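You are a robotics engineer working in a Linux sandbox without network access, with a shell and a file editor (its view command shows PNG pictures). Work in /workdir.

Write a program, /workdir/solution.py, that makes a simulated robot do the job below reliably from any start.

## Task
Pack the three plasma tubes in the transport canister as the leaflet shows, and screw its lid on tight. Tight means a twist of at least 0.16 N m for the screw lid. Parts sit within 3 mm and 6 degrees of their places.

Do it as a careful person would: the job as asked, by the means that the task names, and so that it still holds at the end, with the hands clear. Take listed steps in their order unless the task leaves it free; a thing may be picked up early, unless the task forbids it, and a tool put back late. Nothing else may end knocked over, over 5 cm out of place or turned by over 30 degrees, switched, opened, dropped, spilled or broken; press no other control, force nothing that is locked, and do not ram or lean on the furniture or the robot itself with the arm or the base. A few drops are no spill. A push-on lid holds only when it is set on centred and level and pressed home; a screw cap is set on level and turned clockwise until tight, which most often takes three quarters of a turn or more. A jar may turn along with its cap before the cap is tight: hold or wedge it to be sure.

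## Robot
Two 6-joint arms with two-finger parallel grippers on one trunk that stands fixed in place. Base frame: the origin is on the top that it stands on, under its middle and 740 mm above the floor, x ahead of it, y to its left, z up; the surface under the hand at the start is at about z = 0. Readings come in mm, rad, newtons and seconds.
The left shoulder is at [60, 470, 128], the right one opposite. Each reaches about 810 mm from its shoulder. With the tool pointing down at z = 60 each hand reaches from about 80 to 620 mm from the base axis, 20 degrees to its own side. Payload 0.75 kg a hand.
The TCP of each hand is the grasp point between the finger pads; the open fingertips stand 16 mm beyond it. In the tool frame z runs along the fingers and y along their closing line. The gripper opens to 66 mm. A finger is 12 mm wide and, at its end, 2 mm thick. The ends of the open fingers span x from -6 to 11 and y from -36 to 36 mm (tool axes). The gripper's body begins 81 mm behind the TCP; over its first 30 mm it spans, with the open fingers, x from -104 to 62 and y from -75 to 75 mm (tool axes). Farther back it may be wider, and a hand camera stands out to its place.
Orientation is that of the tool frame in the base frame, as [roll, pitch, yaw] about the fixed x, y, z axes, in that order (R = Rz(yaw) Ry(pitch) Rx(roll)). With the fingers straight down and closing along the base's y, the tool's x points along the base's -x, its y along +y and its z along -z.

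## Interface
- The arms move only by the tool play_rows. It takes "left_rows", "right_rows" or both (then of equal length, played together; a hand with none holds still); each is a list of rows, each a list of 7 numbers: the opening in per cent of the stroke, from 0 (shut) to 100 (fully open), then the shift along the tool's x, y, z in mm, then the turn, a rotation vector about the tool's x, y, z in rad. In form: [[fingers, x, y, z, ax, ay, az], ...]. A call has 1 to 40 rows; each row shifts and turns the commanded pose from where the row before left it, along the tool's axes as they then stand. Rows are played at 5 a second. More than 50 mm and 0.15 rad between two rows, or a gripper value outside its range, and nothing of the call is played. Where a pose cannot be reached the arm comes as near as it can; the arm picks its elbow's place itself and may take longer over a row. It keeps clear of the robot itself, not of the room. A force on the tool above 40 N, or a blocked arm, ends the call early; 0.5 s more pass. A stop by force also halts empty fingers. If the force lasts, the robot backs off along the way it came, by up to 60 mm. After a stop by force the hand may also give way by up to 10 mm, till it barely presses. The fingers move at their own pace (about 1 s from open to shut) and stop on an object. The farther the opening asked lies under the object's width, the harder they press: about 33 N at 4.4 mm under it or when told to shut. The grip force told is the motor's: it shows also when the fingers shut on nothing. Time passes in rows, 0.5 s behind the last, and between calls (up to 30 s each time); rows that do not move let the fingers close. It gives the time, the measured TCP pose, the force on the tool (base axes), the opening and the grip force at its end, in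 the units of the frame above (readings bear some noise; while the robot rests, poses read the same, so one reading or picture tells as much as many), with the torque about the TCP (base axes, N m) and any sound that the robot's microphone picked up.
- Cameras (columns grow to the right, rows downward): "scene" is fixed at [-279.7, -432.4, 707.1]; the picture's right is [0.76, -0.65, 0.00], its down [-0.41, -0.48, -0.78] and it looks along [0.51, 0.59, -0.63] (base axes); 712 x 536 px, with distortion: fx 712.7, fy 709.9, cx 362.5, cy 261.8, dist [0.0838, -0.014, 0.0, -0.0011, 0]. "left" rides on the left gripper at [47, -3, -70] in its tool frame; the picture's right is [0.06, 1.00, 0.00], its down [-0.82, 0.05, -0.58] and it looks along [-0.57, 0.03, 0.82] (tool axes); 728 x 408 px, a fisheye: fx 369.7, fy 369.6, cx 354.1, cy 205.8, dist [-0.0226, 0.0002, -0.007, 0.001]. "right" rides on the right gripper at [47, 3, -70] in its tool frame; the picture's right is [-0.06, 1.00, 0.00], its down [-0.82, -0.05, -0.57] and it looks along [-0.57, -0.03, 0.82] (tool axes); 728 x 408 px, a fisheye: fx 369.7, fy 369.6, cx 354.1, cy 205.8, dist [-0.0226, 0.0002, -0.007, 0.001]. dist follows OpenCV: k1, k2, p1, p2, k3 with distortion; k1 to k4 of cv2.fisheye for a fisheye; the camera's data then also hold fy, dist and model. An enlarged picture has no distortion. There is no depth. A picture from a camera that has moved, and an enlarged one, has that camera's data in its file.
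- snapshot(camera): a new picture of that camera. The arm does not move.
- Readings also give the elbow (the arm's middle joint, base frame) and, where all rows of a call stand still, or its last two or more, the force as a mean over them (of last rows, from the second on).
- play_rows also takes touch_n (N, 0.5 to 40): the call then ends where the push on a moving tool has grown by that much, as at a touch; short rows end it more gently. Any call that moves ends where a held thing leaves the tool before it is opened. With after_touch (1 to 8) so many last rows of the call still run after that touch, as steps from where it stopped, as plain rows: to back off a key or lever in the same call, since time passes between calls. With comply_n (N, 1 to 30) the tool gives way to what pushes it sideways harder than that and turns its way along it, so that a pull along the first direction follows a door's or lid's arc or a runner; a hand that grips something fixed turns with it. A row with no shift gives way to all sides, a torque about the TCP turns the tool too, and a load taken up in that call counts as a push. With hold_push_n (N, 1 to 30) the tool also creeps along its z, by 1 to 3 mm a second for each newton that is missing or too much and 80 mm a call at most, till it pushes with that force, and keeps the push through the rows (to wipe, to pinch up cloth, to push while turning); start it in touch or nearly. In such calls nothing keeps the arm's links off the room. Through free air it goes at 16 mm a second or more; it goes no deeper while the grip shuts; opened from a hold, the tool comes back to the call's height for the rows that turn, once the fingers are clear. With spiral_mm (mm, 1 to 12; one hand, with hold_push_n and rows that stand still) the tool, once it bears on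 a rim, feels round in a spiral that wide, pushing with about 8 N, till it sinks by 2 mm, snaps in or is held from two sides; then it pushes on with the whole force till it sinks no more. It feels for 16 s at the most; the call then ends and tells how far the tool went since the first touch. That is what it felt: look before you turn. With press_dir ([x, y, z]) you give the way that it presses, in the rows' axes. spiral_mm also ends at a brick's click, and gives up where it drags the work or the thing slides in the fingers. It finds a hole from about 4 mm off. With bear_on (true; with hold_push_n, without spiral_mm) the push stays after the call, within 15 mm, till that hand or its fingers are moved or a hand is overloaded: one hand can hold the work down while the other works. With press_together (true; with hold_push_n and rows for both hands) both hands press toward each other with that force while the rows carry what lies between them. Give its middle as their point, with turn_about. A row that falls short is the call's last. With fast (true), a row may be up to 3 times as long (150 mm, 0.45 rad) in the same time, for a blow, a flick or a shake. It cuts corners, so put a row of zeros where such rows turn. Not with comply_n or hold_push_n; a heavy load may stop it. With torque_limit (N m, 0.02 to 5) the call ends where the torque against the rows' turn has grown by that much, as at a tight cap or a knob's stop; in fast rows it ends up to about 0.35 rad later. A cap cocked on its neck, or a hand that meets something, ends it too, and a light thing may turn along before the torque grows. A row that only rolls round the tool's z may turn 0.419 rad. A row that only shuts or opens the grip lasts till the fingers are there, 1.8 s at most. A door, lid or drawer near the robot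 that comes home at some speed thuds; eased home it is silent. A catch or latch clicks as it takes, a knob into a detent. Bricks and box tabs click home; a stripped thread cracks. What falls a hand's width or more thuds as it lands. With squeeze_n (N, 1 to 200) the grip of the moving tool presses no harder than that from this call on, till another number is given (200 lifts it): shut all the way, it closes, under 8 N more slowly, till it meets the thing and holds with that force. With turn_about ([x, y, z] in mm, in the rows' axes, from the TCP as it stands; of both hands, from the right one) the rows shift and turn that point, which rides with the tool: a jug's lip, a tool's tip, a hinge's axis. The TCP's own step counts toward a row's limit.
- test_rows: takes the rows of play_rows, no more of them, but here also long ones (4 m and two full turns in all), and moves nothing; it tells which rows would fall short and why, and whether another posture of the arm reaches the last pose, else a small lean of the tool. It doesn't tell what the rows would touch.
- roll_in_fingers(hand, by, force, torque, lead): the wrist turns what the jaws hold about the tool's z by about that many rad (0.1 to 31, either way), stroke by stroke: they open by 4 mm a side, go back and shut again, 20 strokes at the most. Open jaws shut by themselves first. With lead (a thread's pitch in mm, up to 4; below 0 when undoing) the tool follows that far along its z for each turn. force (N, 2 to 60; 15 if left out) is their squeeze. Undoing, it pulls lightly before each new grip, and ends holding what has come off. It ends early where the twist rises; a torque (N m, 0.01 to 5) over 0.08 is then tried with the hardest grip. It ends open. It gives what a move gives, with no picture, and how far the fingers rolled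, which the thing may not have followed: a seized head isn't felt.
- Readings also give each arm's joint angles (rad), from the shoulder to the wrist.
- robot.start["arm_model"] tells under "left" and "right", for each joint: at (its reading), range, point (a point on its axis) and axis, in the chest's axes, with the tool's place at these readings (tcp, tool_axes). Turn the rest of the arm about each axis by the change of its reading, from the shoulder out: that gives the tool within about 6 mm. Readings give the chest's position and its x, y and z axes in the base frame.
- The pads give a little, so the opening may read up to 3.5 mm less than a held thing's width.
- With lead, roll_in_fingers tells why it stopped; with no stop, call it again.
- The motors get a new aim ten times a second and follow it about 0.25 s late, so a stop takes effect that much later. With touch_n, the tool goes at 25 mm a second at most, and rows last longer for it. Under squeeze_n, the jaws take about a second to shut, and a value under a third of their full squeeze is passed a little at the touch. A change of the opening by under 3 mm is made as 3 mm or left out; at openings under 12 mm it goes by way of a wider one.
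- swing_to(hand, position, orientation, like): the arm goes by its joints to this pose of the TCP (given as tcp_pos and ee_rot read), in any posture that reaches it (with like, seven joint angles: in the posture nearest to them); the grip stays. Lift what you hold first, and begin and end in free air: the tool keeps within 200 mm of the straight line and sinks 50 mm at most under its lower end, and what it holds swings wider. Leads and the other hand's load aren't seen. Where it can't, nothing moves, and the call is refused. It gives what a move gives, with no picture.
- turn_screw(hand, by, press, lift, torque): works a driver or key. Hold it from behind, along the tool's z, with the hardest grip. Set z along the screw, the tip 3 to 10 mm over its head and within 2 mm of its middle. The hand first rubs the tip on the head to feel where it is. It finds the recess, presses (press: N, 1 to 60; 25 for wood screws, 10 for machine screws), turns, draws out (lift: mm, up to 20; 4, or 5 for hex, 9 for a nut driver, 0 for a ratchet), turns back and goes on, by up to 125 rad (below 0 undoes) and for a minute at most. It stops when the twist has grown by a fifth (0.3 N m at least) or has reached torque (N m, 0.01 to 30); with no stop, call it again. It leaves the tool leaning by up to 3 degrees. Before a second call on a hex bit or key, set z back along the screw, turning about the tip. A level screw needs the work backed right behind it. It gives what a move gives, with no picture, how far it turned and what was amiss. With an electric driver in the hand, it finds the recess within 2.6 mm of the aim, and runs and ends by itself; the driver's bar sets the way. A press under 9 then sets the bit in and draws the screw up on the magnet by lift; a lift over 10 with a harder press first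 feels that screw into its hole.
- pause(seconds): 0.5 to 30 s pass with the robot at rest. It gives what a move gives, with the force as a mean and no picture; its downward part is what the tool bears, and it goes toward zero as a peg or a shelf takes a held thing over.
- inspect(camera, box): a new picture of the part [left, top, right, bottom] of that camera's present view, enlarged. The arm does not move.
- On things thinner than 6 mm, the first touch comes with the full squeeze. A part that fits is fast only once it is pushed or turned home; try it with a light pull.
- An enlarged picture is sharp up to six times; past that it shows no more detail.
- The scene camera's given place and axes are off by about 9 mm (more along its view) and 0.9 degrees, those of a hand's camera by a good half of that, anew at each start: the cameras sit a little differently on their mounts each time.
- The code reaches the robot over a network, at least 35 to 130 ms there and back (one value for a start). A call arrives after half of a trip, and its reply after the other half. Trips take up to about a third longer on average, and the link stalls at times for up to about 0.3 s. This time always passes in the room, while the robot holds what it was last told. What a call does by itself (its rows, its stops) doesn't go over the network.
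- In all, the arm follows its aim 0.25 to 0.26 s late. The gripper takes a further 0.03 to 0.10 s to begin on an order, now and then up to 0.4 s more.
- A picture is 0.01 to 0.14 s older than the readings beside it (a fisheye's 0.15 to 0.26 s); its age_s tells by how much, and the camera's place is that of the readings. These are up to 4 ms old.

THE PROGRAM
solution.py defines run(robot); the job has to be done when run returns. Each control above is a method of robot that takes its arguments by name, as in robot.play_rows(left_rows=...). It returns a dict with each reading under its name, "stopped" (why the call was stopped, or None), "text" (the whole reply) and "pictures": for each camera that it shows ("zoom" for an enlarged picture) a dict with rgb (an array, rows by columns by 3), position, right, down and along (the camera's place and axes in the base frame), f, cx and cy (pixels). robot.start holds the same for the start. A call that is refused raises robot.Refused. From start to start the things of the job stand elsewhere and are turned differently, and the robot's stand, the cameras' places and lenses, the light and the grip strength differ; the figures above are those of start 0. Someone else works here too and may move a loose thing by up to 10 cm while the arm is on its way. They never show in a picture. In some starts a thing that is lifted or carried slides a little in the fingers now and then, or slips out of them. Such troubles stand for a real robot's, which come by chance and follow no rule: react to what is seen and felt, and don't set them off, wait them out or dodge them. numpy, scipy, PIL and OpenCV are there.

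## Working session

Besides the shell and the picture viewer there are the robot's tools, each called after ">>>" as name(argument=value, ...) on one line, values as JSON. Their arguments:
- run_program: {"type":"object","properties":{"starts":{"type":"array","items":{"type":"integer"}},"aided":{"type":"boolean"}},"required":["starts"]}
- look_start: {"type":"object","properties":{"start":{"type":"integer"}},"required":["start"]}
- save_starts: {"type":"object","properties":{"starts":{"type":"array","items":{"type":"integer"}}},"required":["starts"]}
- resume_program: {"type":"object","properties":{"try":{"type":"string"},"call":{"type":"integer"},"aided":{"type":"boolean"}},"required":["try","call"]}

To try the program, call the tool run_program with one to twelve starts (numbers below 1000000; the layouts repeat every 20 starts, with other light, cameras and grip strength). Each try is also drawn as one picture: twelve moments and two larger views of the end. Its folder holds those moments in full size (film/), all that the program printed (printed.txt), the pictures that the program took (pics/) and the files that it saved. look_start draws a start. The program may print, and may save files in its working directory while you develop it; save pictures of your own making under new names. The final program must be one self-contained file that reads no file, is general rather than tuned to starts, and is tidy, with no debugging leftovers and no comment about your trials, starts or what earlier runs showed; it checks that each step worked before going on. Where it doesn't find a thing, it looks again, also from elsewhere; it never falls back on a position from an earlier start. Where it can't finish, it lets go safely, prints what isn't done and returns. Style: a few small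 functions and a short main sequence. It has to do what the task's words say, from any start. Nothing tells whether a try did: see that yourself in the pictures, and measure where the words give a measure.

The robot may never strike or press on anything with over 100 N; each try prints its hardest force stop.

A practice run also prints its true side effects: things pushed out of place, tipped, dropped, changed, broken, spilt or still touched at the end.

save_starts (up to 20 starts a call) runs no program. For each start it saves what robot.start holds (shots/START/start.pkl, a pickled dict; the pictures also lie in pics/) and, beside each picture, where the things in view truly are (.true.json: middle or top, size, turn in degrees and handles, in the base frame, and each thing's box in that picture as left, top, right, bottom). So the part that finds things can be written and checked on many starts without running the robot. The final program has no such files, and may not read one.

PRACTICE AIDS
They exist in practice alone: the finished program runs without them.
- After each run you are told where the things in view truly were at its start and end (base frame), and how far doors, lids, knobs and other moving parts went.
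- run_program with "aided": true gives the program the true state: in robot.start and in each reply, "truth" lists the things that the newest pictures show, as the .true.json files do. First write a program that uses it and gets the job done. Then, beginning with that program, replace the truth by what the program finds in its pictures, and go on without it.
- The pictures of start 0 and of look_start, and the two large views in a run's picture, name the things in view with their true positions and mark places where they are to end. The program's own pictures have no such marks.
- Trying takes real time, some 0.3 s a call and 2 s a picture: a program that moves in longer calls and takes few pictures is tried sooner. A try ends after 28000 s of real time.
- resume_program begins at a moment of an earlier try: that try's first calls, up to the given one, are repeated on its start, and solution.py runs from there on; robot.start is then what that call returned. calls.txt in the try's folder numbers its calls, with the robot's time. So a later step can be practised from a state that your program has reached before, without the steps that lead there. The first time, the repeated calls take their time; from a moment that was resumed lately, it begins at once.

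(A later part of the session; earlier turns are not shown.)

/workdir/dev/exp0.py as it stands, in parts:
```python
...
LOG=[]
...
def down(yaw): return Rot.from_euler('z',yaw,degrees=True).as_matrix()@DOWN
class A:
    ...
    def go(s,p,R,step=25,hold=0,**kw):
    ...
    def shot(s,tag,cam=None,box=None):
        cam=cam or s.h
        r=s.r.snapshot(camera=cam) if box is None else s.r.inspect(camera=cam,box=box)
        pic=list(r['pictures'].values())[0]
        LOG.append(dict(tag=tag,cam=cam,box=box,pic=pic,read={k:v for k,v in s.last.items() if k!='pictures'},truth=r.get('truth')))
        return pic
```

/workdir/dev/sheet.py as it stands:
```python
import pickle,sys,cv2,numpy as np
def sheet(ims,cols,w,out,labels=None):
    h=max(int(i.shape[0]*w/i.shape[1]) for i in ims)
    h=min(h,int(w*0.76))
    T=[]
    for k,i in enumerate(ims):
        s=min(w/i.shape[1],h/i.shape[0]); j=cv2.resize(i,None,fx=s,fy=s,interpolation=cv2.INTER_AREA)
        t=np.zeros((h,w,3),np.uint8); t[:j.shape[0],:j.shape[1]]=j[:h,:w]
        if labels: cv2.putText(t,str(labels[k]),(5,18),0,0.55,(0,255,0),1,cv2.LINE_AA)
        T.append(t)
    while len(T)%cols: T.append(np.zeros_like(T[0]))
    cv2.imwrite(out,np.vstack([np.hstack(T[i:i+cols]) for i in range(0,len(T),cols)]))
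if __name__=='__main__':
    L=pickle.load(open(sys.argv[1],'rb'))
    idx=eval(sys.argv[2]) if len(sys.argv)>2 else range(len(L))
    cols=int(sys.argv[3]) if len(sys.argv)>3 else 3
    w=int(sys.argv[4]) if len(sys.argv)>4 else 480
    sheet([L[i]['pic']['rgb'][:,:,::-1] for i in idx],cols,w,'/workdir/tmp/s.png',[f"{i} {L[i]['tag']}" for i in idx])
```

View /workdir/tmp/s.png

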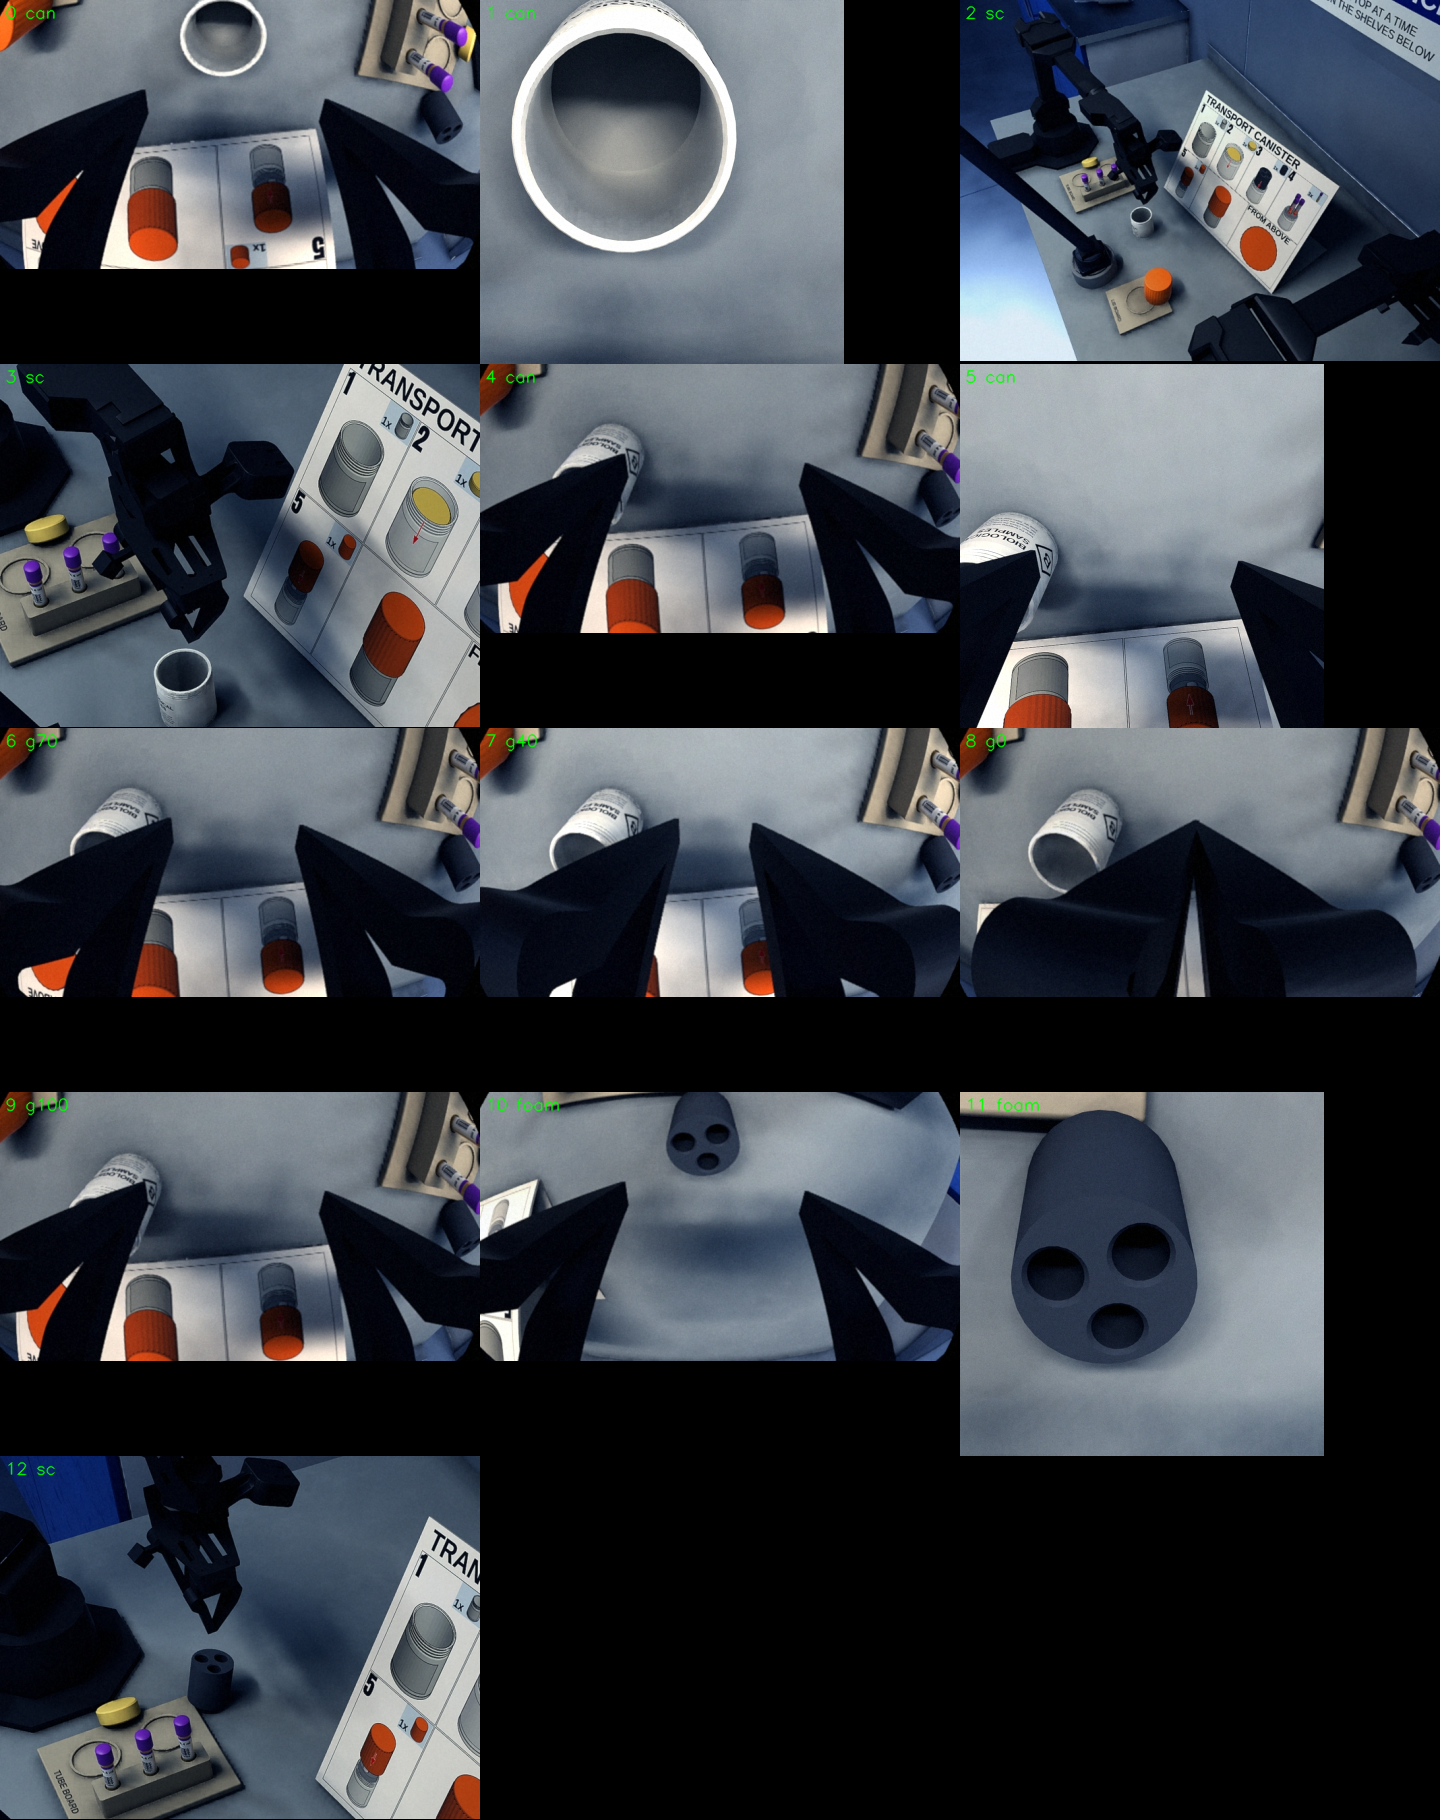

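```bash
cd /workdir; python3 -c "
import pickle,numpy as np
np.set_printoptions(precision=3, suppress=True, linewidth=200)
L=pickle.load(open('runs/005_start18/log.pkl','rb'))
for i in (0,1,3,5):
    p=L[i]['pic']; print(L[i]['box'],{k:(v if k!='rgb' else v.shape) for k,v in p.items()})
from scipy.spatial.transform import Rotation as Rot
for i in range(20):
    s=pickle.load(open(f'shots/{i}/start.pkl','rb'))
    o=''
    for h in ('left','right'):
        p=s['pictures'][h]; R=Rot.from_euler('xyz',s[h+'_ee_rot']).as_matrix()
        o+=f\"{R.T@(p['position']-s[h+'_tcp_pos'])} {R.T@p['along']} {R.T@p['right']} | \"
    print(i,o,p['f'],p['cx'],p['cy'],p['rgb'].shape,s['pictures']['scene']['f'],s['pictures']['scene']['rgb'].shape)
"
```

```text
None {'position': array([ 98.3,  54.2, 216.8]), 'right': array([-0.062,  0.998,  0.009]), 'down': array([0.812, 0.045, 0.582]), 'along': array([ 0.581,  0.044, -0.813]), 'f': 369.7, 'cx': 354.1, 'cy': 205.8, 'fy': 369.6, 'dist': array([-0.023,  0.   , -0.007,  0.001]), 'model': 'fisheye', 'age_s': 0.166, 'rgb': (408, 728, 3)}
[260, 10, 460, 160] {'position': array([ 98.2,  54.2, 216.8]), 'right': array([-0.062,  0.998,  0.009]), 'down': array([0.812, 0.045, 0.582]), 'along': array([ 0.581,  0.044, -0.813]), 'f': 1169.7, 'cx': 341.1, 'cy': 794.5, 'age_s': 0.187, 'rgb': (728, 728, 3)}
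[200, 150, 400, 350] {'position': array([ -56.9, -621.7,  922.5]), 'right': array([ 0.878, -0.479,  0.   ]), 'down': array([-0.349, -0.64 , -0.684]), 'along': array([ 0.328,  0.6  , -0.73 ]), 'f': 1776.8, 'cx': 522.8, 'cy': 300.9, 'age_s': 0.078, 'rgb': (539, 712, 3)}
[160, 0, 560, 300] {'position': array([ 98.9,  50.5, 181.2]), 'right': array([-0.06 ,  0.998, -0.001]), 'down': array([0.81 , 0.05 , 0.585]), 'along': array([ 0.584,  0.034, -0.811]), 'f': 518.8, 'cx': 349.8, 'cy': 476.2, 'age_s': 0.18, 'rgb': (728, 728, 3)}
0 [ 47.132  -3.09  -69.897] [-0.574  0.032  0.818] [0.059 0.998 0.002] | [ 47.037   2.829 -69.8  ] [-0.573 -0.034  0.819] [-0.061  0.998 -0.   ] |  369.7 354.1 205.8 (408, 728, 3) 712.7 (536, 712, 3)
1 [ 48.031  -3.17  -69.776] [-0.574  0.034  0.818] [ 0.058  0.998 -0.001] | [ 47.923   2.417 -69.204] [-0.574 -0.035  0.818] [-0.06   0.998  0.   ] |  369.7 354.1 205.8 (408, 728, 3) 627.6 (536, 712, 3)
2 [ 46.489  -3.117 -70.006] [-0.574  0.033  0.818] [0.058 0.998 0.   ] | [ 46.631   3.672 -69.202] [-0.574 -0.036  0.818] [-0.062  0.998  0.001] |  369.7 354.1 205.8 (408, 728, 3) 719.9 (536, 712, 3)
3 [ 47.592  -3.181 -69.887] [-0.574  0.034  0.818] [ 0.058  0.998 -0.001] | [ 47.019   2.708 -69.578] [-0.574 -0.034  0.818] [-0.06   0.998 -0.   ] |  369.7 354.1 205.8 (408, 728, 3) 514.0 (536, 712, 3)
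4 [ 47.292  -3.282 -69.79 ] [-0.574  0.031  0.818] [0.059 0.998 0.004] | [ 46.782   2.499 -69.511] [-0.575 -0.035  0.817] [-0.059  0.998  0.002] |  369.7 354.1 205.8 (408, 728, 3) 606.4 (536, 712, 3)
5 [ 46.893  -3.472 -69.906] [-0.574  0.033  0.818] [0.059 0.998 0.002] | [ 46.541   2.94  -69.303] [-0.573 -0.036  0.819] [-0.059  0.998  0.002] |  369.7 354.1 205.8 (408, 728, 3) 629.1 (536, 712, 3)
6 [ 47.388  -1.972 -70.19 ] [-0.574  0.034  0.818] [0.059 0.998 0.   ] | [ 48.182   3.178 -69.594] [-0.574 -0.035  0.818] [-0.061  0.998 -0.   ] |  369.7 354.1 205.8 (408, 728, 3) 654.2 (536, 712, 3)
7 [ 46.444  -2.963 -69.908] [-0.574  0.035  0.818] [ 0.061  0.998 -0.   ] | [ 46.883   3.414 -69.698] [-0.574 -0.035  0.818] [-0.059  0.998  0.001] |  369.7 354.1 205.8 (408, 728, 3) 694.4 (536, 712, 3)
8 [ 47.387  -3.123 -70.182] [-0.575  0.034  0.817] [0.061 0.998 0.001] | [ 47.122   2.499 -69.516] [-0.576 -0.035  0.817] [-0.058  0.998  0.001] |  369.7 354.1 205.8 (408, 728, 3) 719.9 (536, 712, 3)
9 [ 47.193  -3.381 -69.991] [-0.573  0.034  0.819] [0.061 0.998 0.001] | [ 46.724   2.335 -69.711] [-0.575 -0.033  0.818] [-0.058  0.998 -0.001] |  369.7 354.1 205.8 (408, 728, 3) 719.9 (536, 712, 3)
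10 [ 47.733  -2.441 -69.994] [-0.576  0.034  0.817] [0.059 0.998 0.001] | [ 48.382   2.73  -69.607] [-0.575 -0.034  0.817] [-0.059  0.998 -0.   ] |  369.7 354.1 205.8 (408, 728, 3) 590.6 (536, 712, 3)
11 [ 47.985  -3.225 -69.878] [-0.573  0.034  0.819] [0.06  0.998 0.001] | [ 47.101   2.237 -69.529] [-0.573 -0.035  0.819] [-0.06   0.998  0.001] |  369.7 354.1 205.8 (408, 728, 3) 610.0 (536, 712, 3)
12 [ 46.885  -3.372 -70.005] [-0.574  0.034  0.818] [0.061 0.998 0.001] | [ 46.442   2.678 -69.294] [-0.574 -0.034  0.818] [-0.059  0.998  0.   ] |  369.7 354.1 205.8 (408, 728, 3) 719.9 (536, 712, 3)
13 [ 47.551  -2.461 -69.767] [-0.575  0.034  0.817] [0.059 0.998 0.   ] | [ 48.016   2.66  -69.275] [-0.575 -0.036  0.817] [-0.061  0.998  0.   ] |  369.7 354.1 205.8 (408, 728, 3) 627.8 (536, 712, 3)
14 [ 46.889  -1.868 -69.781] [-0.574  0.035  0.818] [ 0.06   0.998 -0.001] | [ 47.451   3.364 -69.328] [-0.573 -0.033  0.819] [-0.059  0.998 -0.   ] |  369.7 354.1 205.8 (408, 728, 3) 606.8 (536, 712, 3)
15 [ 47.334  -2.31  -70.094] [-0.574  0.034  0.818] [0.06  0.998 0.   ] | [ 47.93    2.896 -69.613] [-0.573 -0.034  0.819] [-0.057  0.998  0.001] |  369.7 354.1 205.8 (408, 728, 3) 719.9 (536, 712, 3)
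16 [ 47.03   -3.292 -69.599] [-0.574  0.032  0.818] [0.058 0.998 0.001] | [ 46.323   2.654 -69.325] [-0.574 -0.035  0.818] [-0.061  0.998 -0.   ] |  369.7 354.1 205.8 (408, 728, 3) 719.9 (536, 712, 3)
17 [ 47.592  -2.222 -69.905] [-0.575  0.033  0.817] [ 0.057  0.998 -0.   ] | [ 47.92    2.788 -69.288] [-0.575 -0.035  0.817] [-0.062  0.998 -0.001] |  369.7 354.1 205.8 (408, 728, 3) 693.1 (536, 712, 3)
18 [ 47.759  -2.929 -69.838] [-0.573  0.034  0.819] [0.061 0.998 0.001] | [ 47.517   2.258 -69.279] [-0.575 -0.034  0.818] [-0.059  0.998 -0.   ] |  369.7 354.1 205.8 (408, 728, 3) 660.6 (536, 712, 3)
19 [ 47.396  -3.667 -69.868] [-0.575  0.036  0.818] [ 0.062  0.998 -0.   ] | [ 46.858   2.255 -69.392] [-0.576 -0.033  0.817] [-0.057  0.998  0.   ] |  369.7 354.1 205.8 (408, 728, 3) 703.7 (536, 712, 3)
```

>>> save_starts(starts=[20,21,22,23,24,25,26,27,28,29,30,31,32,33,34,35,36,37,38,39])

```text
shots/20: start.pkl, pics/000_scene.true.json, pics/000_right.true.json, pics/000_left.true.json
shots/21: start.pkl, pics/000_scene.true.json, pics/000_right.true.json, pics/000_left.true.json
shots/22: start.pkl, pics/000_scene.true.json, pics/000_right.true.json, pics/000_left.true.json
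shots/23: start.pkl, pics/000_scene.true.json, pics/000_right.true.json, pics/000_left.true.json
shots/24: start.pkl, pics/000_scene.true.json, pics/000_right.true.json, pics/000_left.true.json
shots/25: start.pkl, pics/000_scene.true.json, pics/000_right.true.json, pics/000_left.true.json
shots/26: start.pkl, pics/000_scene.true.json, pics/000_right.true.json, pics/000_left.true.json
shots/27: start.pkl, pics/000_scene.true.json, pics/000_right.true.json, pics/000_left.true.json
shots/28: start.pkl, pics/000_scene.true.json, pics/000_right.true.json, pics/000_left.true.json
shots/29: start.pkl, pics/000_scene.true.json, pics/000_right.true.json, pics/000_left.true.json
shots/30: start.pkl, pics/000_scene.true.json, pics/000_right.true.json, pics/000_left.true.json
shots/31: start.pkl, pics/000_scene.true.json, pics/000_right.true.json, pics/000_left.true.json
shots/32: start.pkl, pics/000_scene.true.json, pics/000_right.true.json, pics/000_left.true.json
shots/33: start.pkl, pics/000_scene.true.json, pics/000_right.true.json, pics/000_left.true.json
shots/34: start.pkl, pics/000_scene.true.json, pics/000_right.true.json, pics/000_left.true.json
shots/35: start.pkl, pics/000_scene.true.json, pics/000_right.true.json, pics/000_left.true.json
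shots/36: start.pkl, pics/000_scene.true.json, pics/000_right.true.json, pics/000_left.true.json
shots/37: start.pkl, pics/000_scene.true.json, pics/000_right.true.json, pics/000_left.true.json
shots/38: start.pkl, pics/000_scene.true.json, pics/000_right.true.json, pics/000_left.true.json
shots/39: start.pkl, pics/000_scene.true.json, pics/000_right.true.json, pics/000_left.true.json
```

```bash
cd /workdir; python3 -c "
import json,pickle,numpy as np,cv2,sys
sys.path.insert(0,'dev')
from sheet import sheet
for i in (0,20,8,28,14,34):
    t=json.load(open(f'shots/{i}/pics/000_scene.true.json'))['things']
    s=pickle.load(open(f'shots/{i}/start.pkl','rb'))
    print(i, 'cam',s['pictures']['scene']['position'], 'L',s['left_tcp_pos'],'R',s['right_tcp_pos'],s['pictures']['left']['f'],s['pictures']['left']['rgb'].shape)
    print('    ', ' | '.join(f\"{x['name'].split()[0][:4]+x['name'].split()[-1][:3]} {[int(a) for a in x['centre']]} {int(x['yaw'])} t{x['tilt']}\" for x in t if 'tube' not in x['name']))
ims=[];lab=[]
for i in range(20,40):
    s=pickle.load(open(f'shots/{i}/start.pkl','rb'))
    ims.append(s['pictures']['left']['rgb'][:,:,::-1]);lab.append(i)
sheet(ims,4,364,'tmp/s.png',lab)
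ims=[];lab=[]
for i in range(20,40):
    s=pickle.load(open(f'shots/{i}/start.pkl','rb'))
    ims.append(s['pictures']['scene']['rgb'][:,:,::-1]);lab.append(i)
sheet(ims,5,300,'tmp/s2.png',lab)
"
```

```text
0 cam [-279.7 -432.4  707.1] L [369.1, 328.0, 289.4] R [286.1, -50.2, 277.1] 369.7 (408, 728, 3)
     trancan [179, 17, 31] -112 t0 | absopad [112, 249, 18] -91 t0 | foamins [262, 267, 25] 132 t0 | screlid [245, -232, 30] 177 t180 | canilea [429, -20, 133] -111 t0 | lidboa [142, -187, 7] -99 t0
20 cam [-292.9 -354.3  740.3] L [331.4, 255.8, 289.5] R [288.9, -23.5, 230.0] 369.7 (408, 728, 3)
     trancan [179, 17, 31] -112 t0 | absopad [112, 249, 18] -91 t0 | foamins [262, 267, 25] 132 t0 | screlid [245, -232, 30] 177 t180 | canilea [429, -20, 133] -111 t0 | lidboa [142, -187, 7] -99 t0
8 cam [-291.  -563.5 1132.8] L [385.6, 411.2, 285.3] R [351.8, -44.4, 228.8] 369.7 (408, 728, 3)
     trancan [162, 31, 31] -67 t0 | absopad [141, 259, 17] 109 t27 | foamins [274, 290, 25] 178 t0 | screlid [167, -134, 30] 175 t90 | canilea [452, -41, 133] -77 t0 | lidboa [146, -223, 7] -95 t0
28 cam [ -57.6 -506.9  794.9] L [359.3, 321.6, 232.5] R [289.8, -11.7, 229.2] 369.7 (408, 728, 3)
     trancan [162, 31, 31] -67 t0 | absopad [141, 259, 17] 109 t27 | foamins [274, 290, 25] 178 t0 | screlid [167, -134, 30] 175 t90 | canilea [452, -41, 133] -77 t0 | lidboa [146, -223, 7] -95 t0
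14 cam [-187.5 -722.3  805.8] L [302.0, 400.0, 317.7] R [396.1, -470.2, 205.0] 369.7 (408, 728, 3)
     trancan [146, 59, 31] -87 t0 | absopad [33, 186, 17] 175 t27 | foamins [168, 372, 25] -3 t0 | screlid [54, -89, 37] -166 t16
34 cam [-317.  -578.   871.9] L [262.0, 385.1, 334.9] R [396.2, -470.5, 204.9] 369.7 (408, 728, 3)
     trancan [146, 59, 31] -87 t0 | absopad [33, 186, 17] 175 t27 | foamins [168, 372, 25] -3 t0 | screlid [54, -89, 37] -166 t16
```

View /workdir/tmp/s.png

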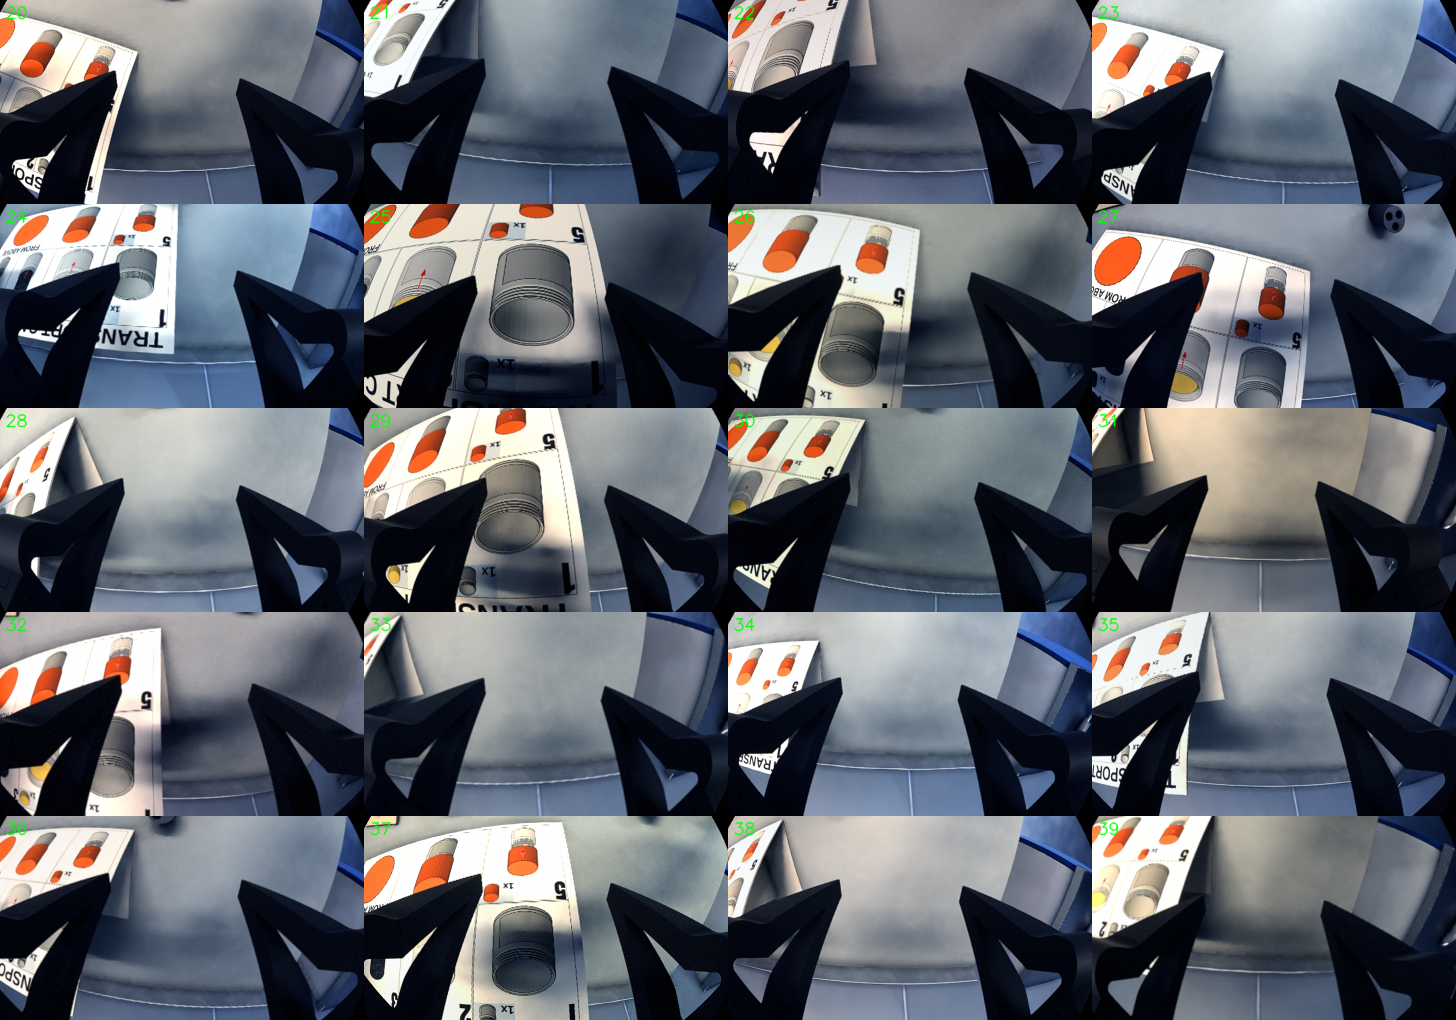

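View /workdir/tmp/s2.png

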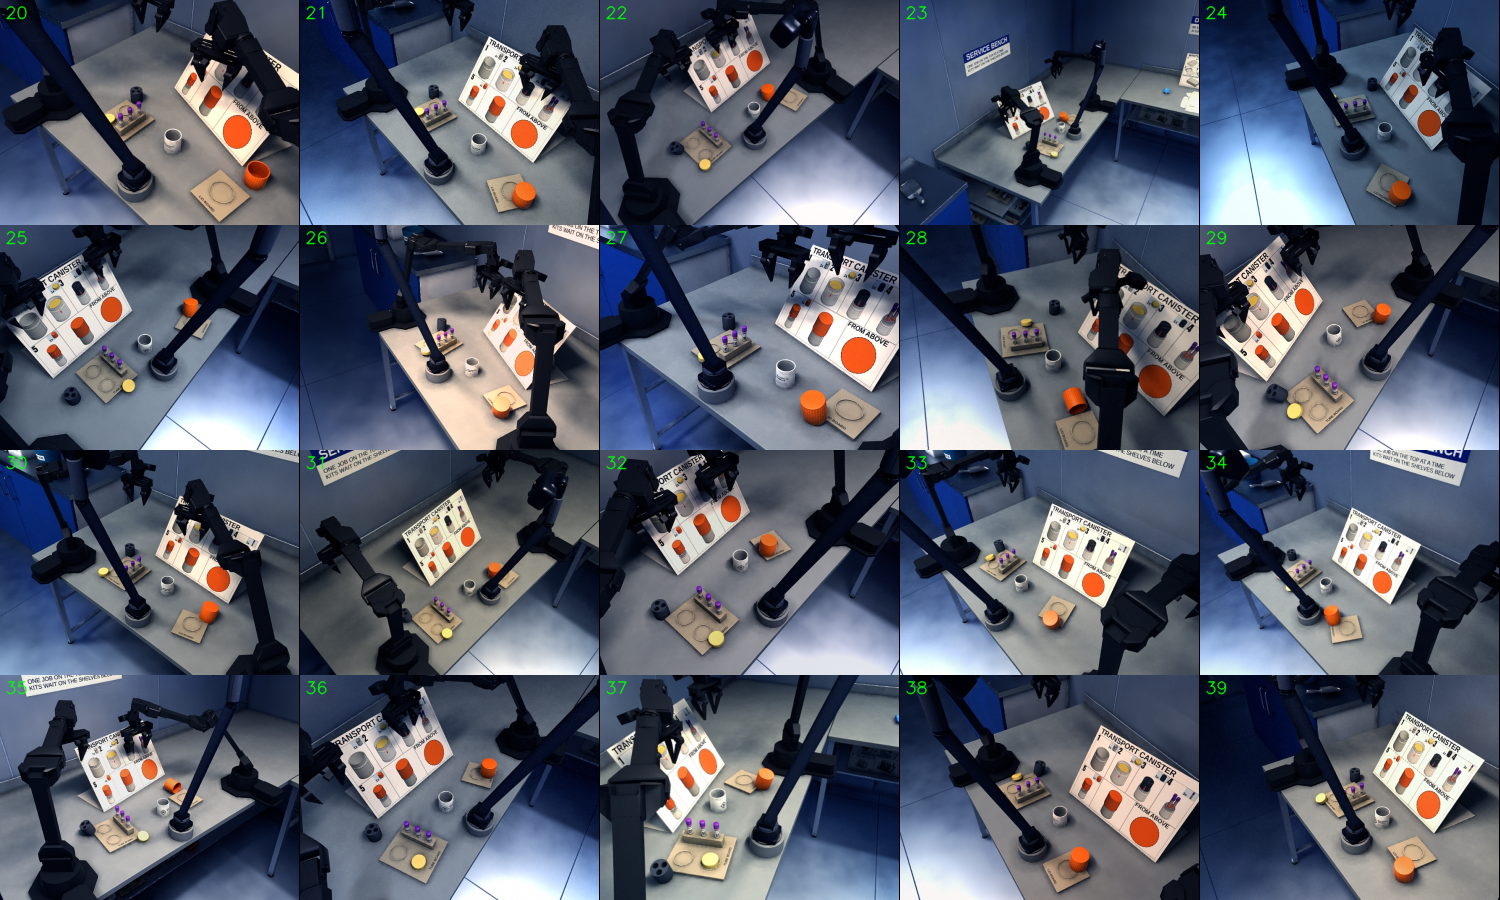

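```bash
cd /workdir; cat > dev/kin0.py <<'EOF'
import numpy as np
from scipy.spatial.transform import Rotation as Rot
SIDE={'left':-1,'right':1}
UP,FORE,HAND,BEND=305.94,300.0,199.8,0.1974
R0=np.array([[0,0,1.],[0,1,0],[-1,0,0]])
def rx(a): c,s=np.cos(a),np.sin(a); return np.array([[1,0,0],[0,c,-s],[0,s,c]])
def ry(a): c,s=np.cos(a),np.sin(a); return np.array([[c,0,s],[0,1,0],[-s,0,c]])
def rz(a): c,s=np.cos(a),np.sin(a); return np.array([[c,-s,0],[s,c,0],[0,0,1]])
def fk(h,q):
    s=SIDE[h]; A=rz(s*q[0]); B=A@ry(q[1]+q[2]-np.pi/2)
    R=B@rx(s*q[3])@ry(q[4])@rx(s*q[5])@R0
    p=np.array([60,-470*s,128.])+A@ry(q[1]+BEND)[:,2]*UP+B[:,0]*FORE+R[:,2]*HAND
    return p,R
def ik(h,p,R):
    s=SIDE[h]; w=p-R[:,2]*HAND-[60,-470*s,128.]
    head=np.arctan2(w[1],w[0]); r=np.hypot(w[0],w[1]); d=np.linalg.norm(w)
    a=np.arctan2(r,w[2])-np.arccos(np.clip((UP**2+d*d-FORE**2)/(2*UP*d),-1,1))
    b=np.arctan2(UP*np.cos(a)-w[2],r-UP*np.sin(a))
    M=(rz(head)@ry(b)).T@R@R0.T
    q4=np.arctan2(M[1,0],-M[2,0]); q5=np.arccos(np.clip(M[0,0],-1,1)); q6=np.arctan2(M[0,1],M[0,2])
    return np.array([s*head,a-BEND,b+np.pi/2-(a-BEND),s*q4,q5,s*q6])
def joints(r,h): return np.delete(np.array(r[h+'_joint angles']),2)
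EOF
python3 -c "
import sys,pickle,re; sys.path.insert(0,'dev')
from kin0 import *
np.set_printoptions(precision=4, suppress=True, linewidth=200)
E=[]
for i in range(40):
    s=pickle.load(open(f'shots/{i}/start.pkl','rb'))
    for h in SIDE:
        q=joints(s,h); p,R=fk(h,q); Rr=Rot.from_euler('xyz',s[h+'_ee_rot']).as_matrix()
        E.append(np.r_[p-s[h+'_tcp_pos'],Rot.from_matrix(R@Rr.T).as_rotvec(),ik(h,np.array(s[h+'_tcp_pos']),Rr)-q])
E=np.array(E); print(E.mean(0)); print(E.std(0))
for l in open('runs/005_start18/printed.txt'):
    m=re.match(r'left cmd \[(.*?)\] err \[(.*?)\].* q (\[.*\])',l)
    if m:
        p=np.array(m.group(1).split(),float); q=np.delete(np.array(eval(m.group(3))),2)
        qc=ik('left',p,np.diag([-1.,1,-1]))
        print(p,np.round((qc-q)*1000).astype(int)[:5],np.round(q*1000).astype(int)[:5],end=' | ')
"
```

```text
[ 0.2553 -0.0169 -0.1564 -0.0001  0.0006  0.      0.     -0.0018  0.0018 -0.0004 -0.0005  0.0009]
[0.305  0.3509 0.3179 0.0009 0.001  0.0015 0.0007 0.0011 0.0014 0.0008 0.0011 0.0009]
[350.9 387.9 301.8] [ -1  -8   8   0 -11] [ 276 -157 1499    0 1810] | [350.9 387.9 301.8] [ -1  -8   8   0 -11] [ 276 -157 1499    0 1810] | [350.9 387.9 301.8] [ -1  -8   8   0 -11] [ 276 -157 1499    0 1810] | [200. 250. 220.] [ 6 -4  1  5  0] [ 998 -321 1934   -5 1532] | [200. 250. 220.] [ 0 -4 -2  5  3] [1004 -321 1937   -5 1529] | [200. 250. 220.] [ 0 -4 -2  5  3] [1004 -321 1937   -5 1529] | [146.  54. 150.] [ -1   7 -19   9   4] [1368  234 1534   -9 1382] | [147.5  54.  150. ] [ -5   1 -14   9   4] [1368  241 1527   -9 1382] | [149.  54. 150.] [ -8   2 -13   9   5] [1368  241 1525   -9 1382] | [150.5  54.  150. ] [ -8   1 -12   9   3] [1365  243 1522   -9 1384] | [152.  54. 150.] [-8 -1 -9 10  4] [1361  246 1518  -10 1384] | [153.5  54.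  150. ] [-6 -4 -8 10  4] [1356  250 1515  -10 1384] | [155.  54. 150.] [-8 -2 -8 10  5] [1354  250 1513  -10 1384] | [153.5  54.  150. ] [-4 -4 -6 10  4] [1354  250 1513  -10 1384] | [152.  54. 150.] [-1 -5 -2 10  4] [1354  250 1511  -10 1384] | [150.5  54.  150. ] [-1 -6 -1 10  1] [1358  250 1511  -10 1386] | [149.  54. 150.] [-3 -7  1 10 -1] [1363  250 1511  -10 1388] | [147.5  54.  150. ] [ 0 -8  2 10 -2] [1363  250 1511  -10 1388] | [146.  54. 150.] [-1 -9  4 10 -2] [1368  250 1511  -10 1388] | [146.   55.5 150. ] [ -2 -14   9  10  -4] [1368  250 1513  -10 1388] | [146.  57. 150.] [ -3 -19   5  10  -2] [1368  250 1524  -10 1384] | [146.   58.5 150. ] [ -3 -23  11  10  -5] [1368  250 1525  -10 1384] | [146.  60. 150.] [ -4 -28   6  10  -2] [1368  250 1536  -10 1379] | [146.   61.5 150. ] [ -5 -33   8  10  -2] [1368  250 1541  -10 1377] | [146.  63. 150.] [ -5 -36   6  10  -2] [1368  248 1550  -10 1375] | [146.   61.5 150. ] [ -5 -31  -1  10   0] [1368  248 1550  -10 1375] | [146.  60. 150.] [ -4 -24  -8  10   2] [1368  246 1550  -10 1375] | [146.   58.5 150. ] [ -3 -19 -10  10   4] [1368  246 1546  -10 1375] | [146.  57. 150.] [ -3 -15 -12  10   5] [1368  246 1541  -10 1377] | [146.   55.5 150. ] [ -2 -10  -7  10   3] [1368  246 1529  -10 1381] | [146.  54. 150.] [-1 -5 -7 10  2] [1368  246 1522  -10 1384] | [146.   54.  151.5] [-1 -6 -9 10  2] [1368  246 1520  -10 1388] | [146.  54. 153.] [ -1  -7 -11  10   4] [1368  246 1518  -10 1391] | [146.   54.  154.5] [ -1  -8 -14  10   4] [1368  246 1517  -10 1396] | [146.  54. 156.] [-1 -8 -7 10  0] [1368  246 1506  -10 1405] | [146.   54.  157.5] [ -1  -9 -10  10   4] [1368  246 1506  -10 1405] | [146.  54. 159.] [ -1 -10  -9  10   4] [1368  246 1501  -10 1410] | [146.   54.  157.5] [-1 -9 -3 10 -1] [1368  246 1499  -10 1410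] | [146.  54. 156.] [-1 -8  0 10 -5] [1368  246 1499  -10 1410] | [146.   54.  154.5] [-1 -8  6 10 -8] [1368  246 1497  -10 1408] | [146.  54. 153.] [-1 -7 10 10 -6] [1368  246 1497  -10 1401] | [146.   54.  151.5] [-1 -8  7 10 -5] [1368  248 1504  -10 1395] | [146.  54. 150.] [-1 -7  7 10 -5] [1368  248 1508  -10 1391] | [146.  54. 110.] [-1  0  8 10 -6] [1368  274 1597  -10 1269] | [146.  54. 110.] [-1 -2  5 10 -2] [1368  276 1600  -10 1265] | [146.  54. 110.] [-1 -2  1 10  3] [1368  276 1604  -10 1260] | [146.  54. 110.] [-1 -2  1 10  1] [1368  276 1604  -10 1262] | [146.  54. 110.] [-1 -2 -1 12  3] [1368  276 1606  -12 1260] | [146.  54. 180.] [ -3 -33 -20  10  17] [1370  260 1454  -10 1464] | [208. 324. 140.] [-24 -11   1   7   4] [ 803 -452 2314   -7 1285] | 
```

```bash
cd /workdir; cat dev/exp0.py > solution.py; cat >> solution.py <<'EOF'
def ry(a): return Rot.from_euler('y',a,degrees=True).as_matrix()
def rx(a): return Rot.from_euler('x',a,degrees=True).as_matrix()
def run(robot):
    T={t['name']:np.array(t['centre']) for t in robot.start['truth']}
    L=A(robot,'left'); Rr=A(robot,'right')
    Rr.go([200,-330,260],down(0)); 
    L.go([200,250,260],down(0),hold=2)
    for b in ([0,0,728,408],[64,0,664,408],[150,0,560,408],[200,80,280,160],[440,80,520,160]):
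        p=L.shot('box',box=b); print(b,p['f'],p['cx'],p['cy'],p['rgb'].shape)
    for b in ([200,80,280,160],[440,80,520,160],[150,0,560,408]):
        Rr.shot('rbox',box=b)
    for pos,yaw,tilt,roll in [((150,150,220),0,0,0),((150,150,220),0,20,0),((150,150,150),0,20,0),((150,150,150),0,0,0),((130,100,160),0,0,0),((130,30,160),0,0,0),
        ((130,100,160),0,0,0),((130,200,160),0,0,0),((130,280,160),0,0,0),((130,200,160),0,0,0),((130,200,160),-45,0,0),((130,200,160),-90,0,0),((130,100,160),-90,0,0),
        ((130,200,160),-90,-20,0),((130,200,160),-45,0,0),((130,200,160),0,0,0),((130,150,160),45,0,0),((130,120,160),80,0,0),((130,150,160),0,0,15),((130,150,160),0,0,-15),((130,150,160),0,0,0),((130,150,130),0,0,0),((130,150,160),0,0,0)]:
        L.go(pos,down(yaw)@ry(tilt)@rx(roll),hold=3)
        L.shot('cal',box=[100,0,610,300])
    pickle.dump(LOG,open('log.pkl','wb'))
EOF
```

```text
(no output)
```

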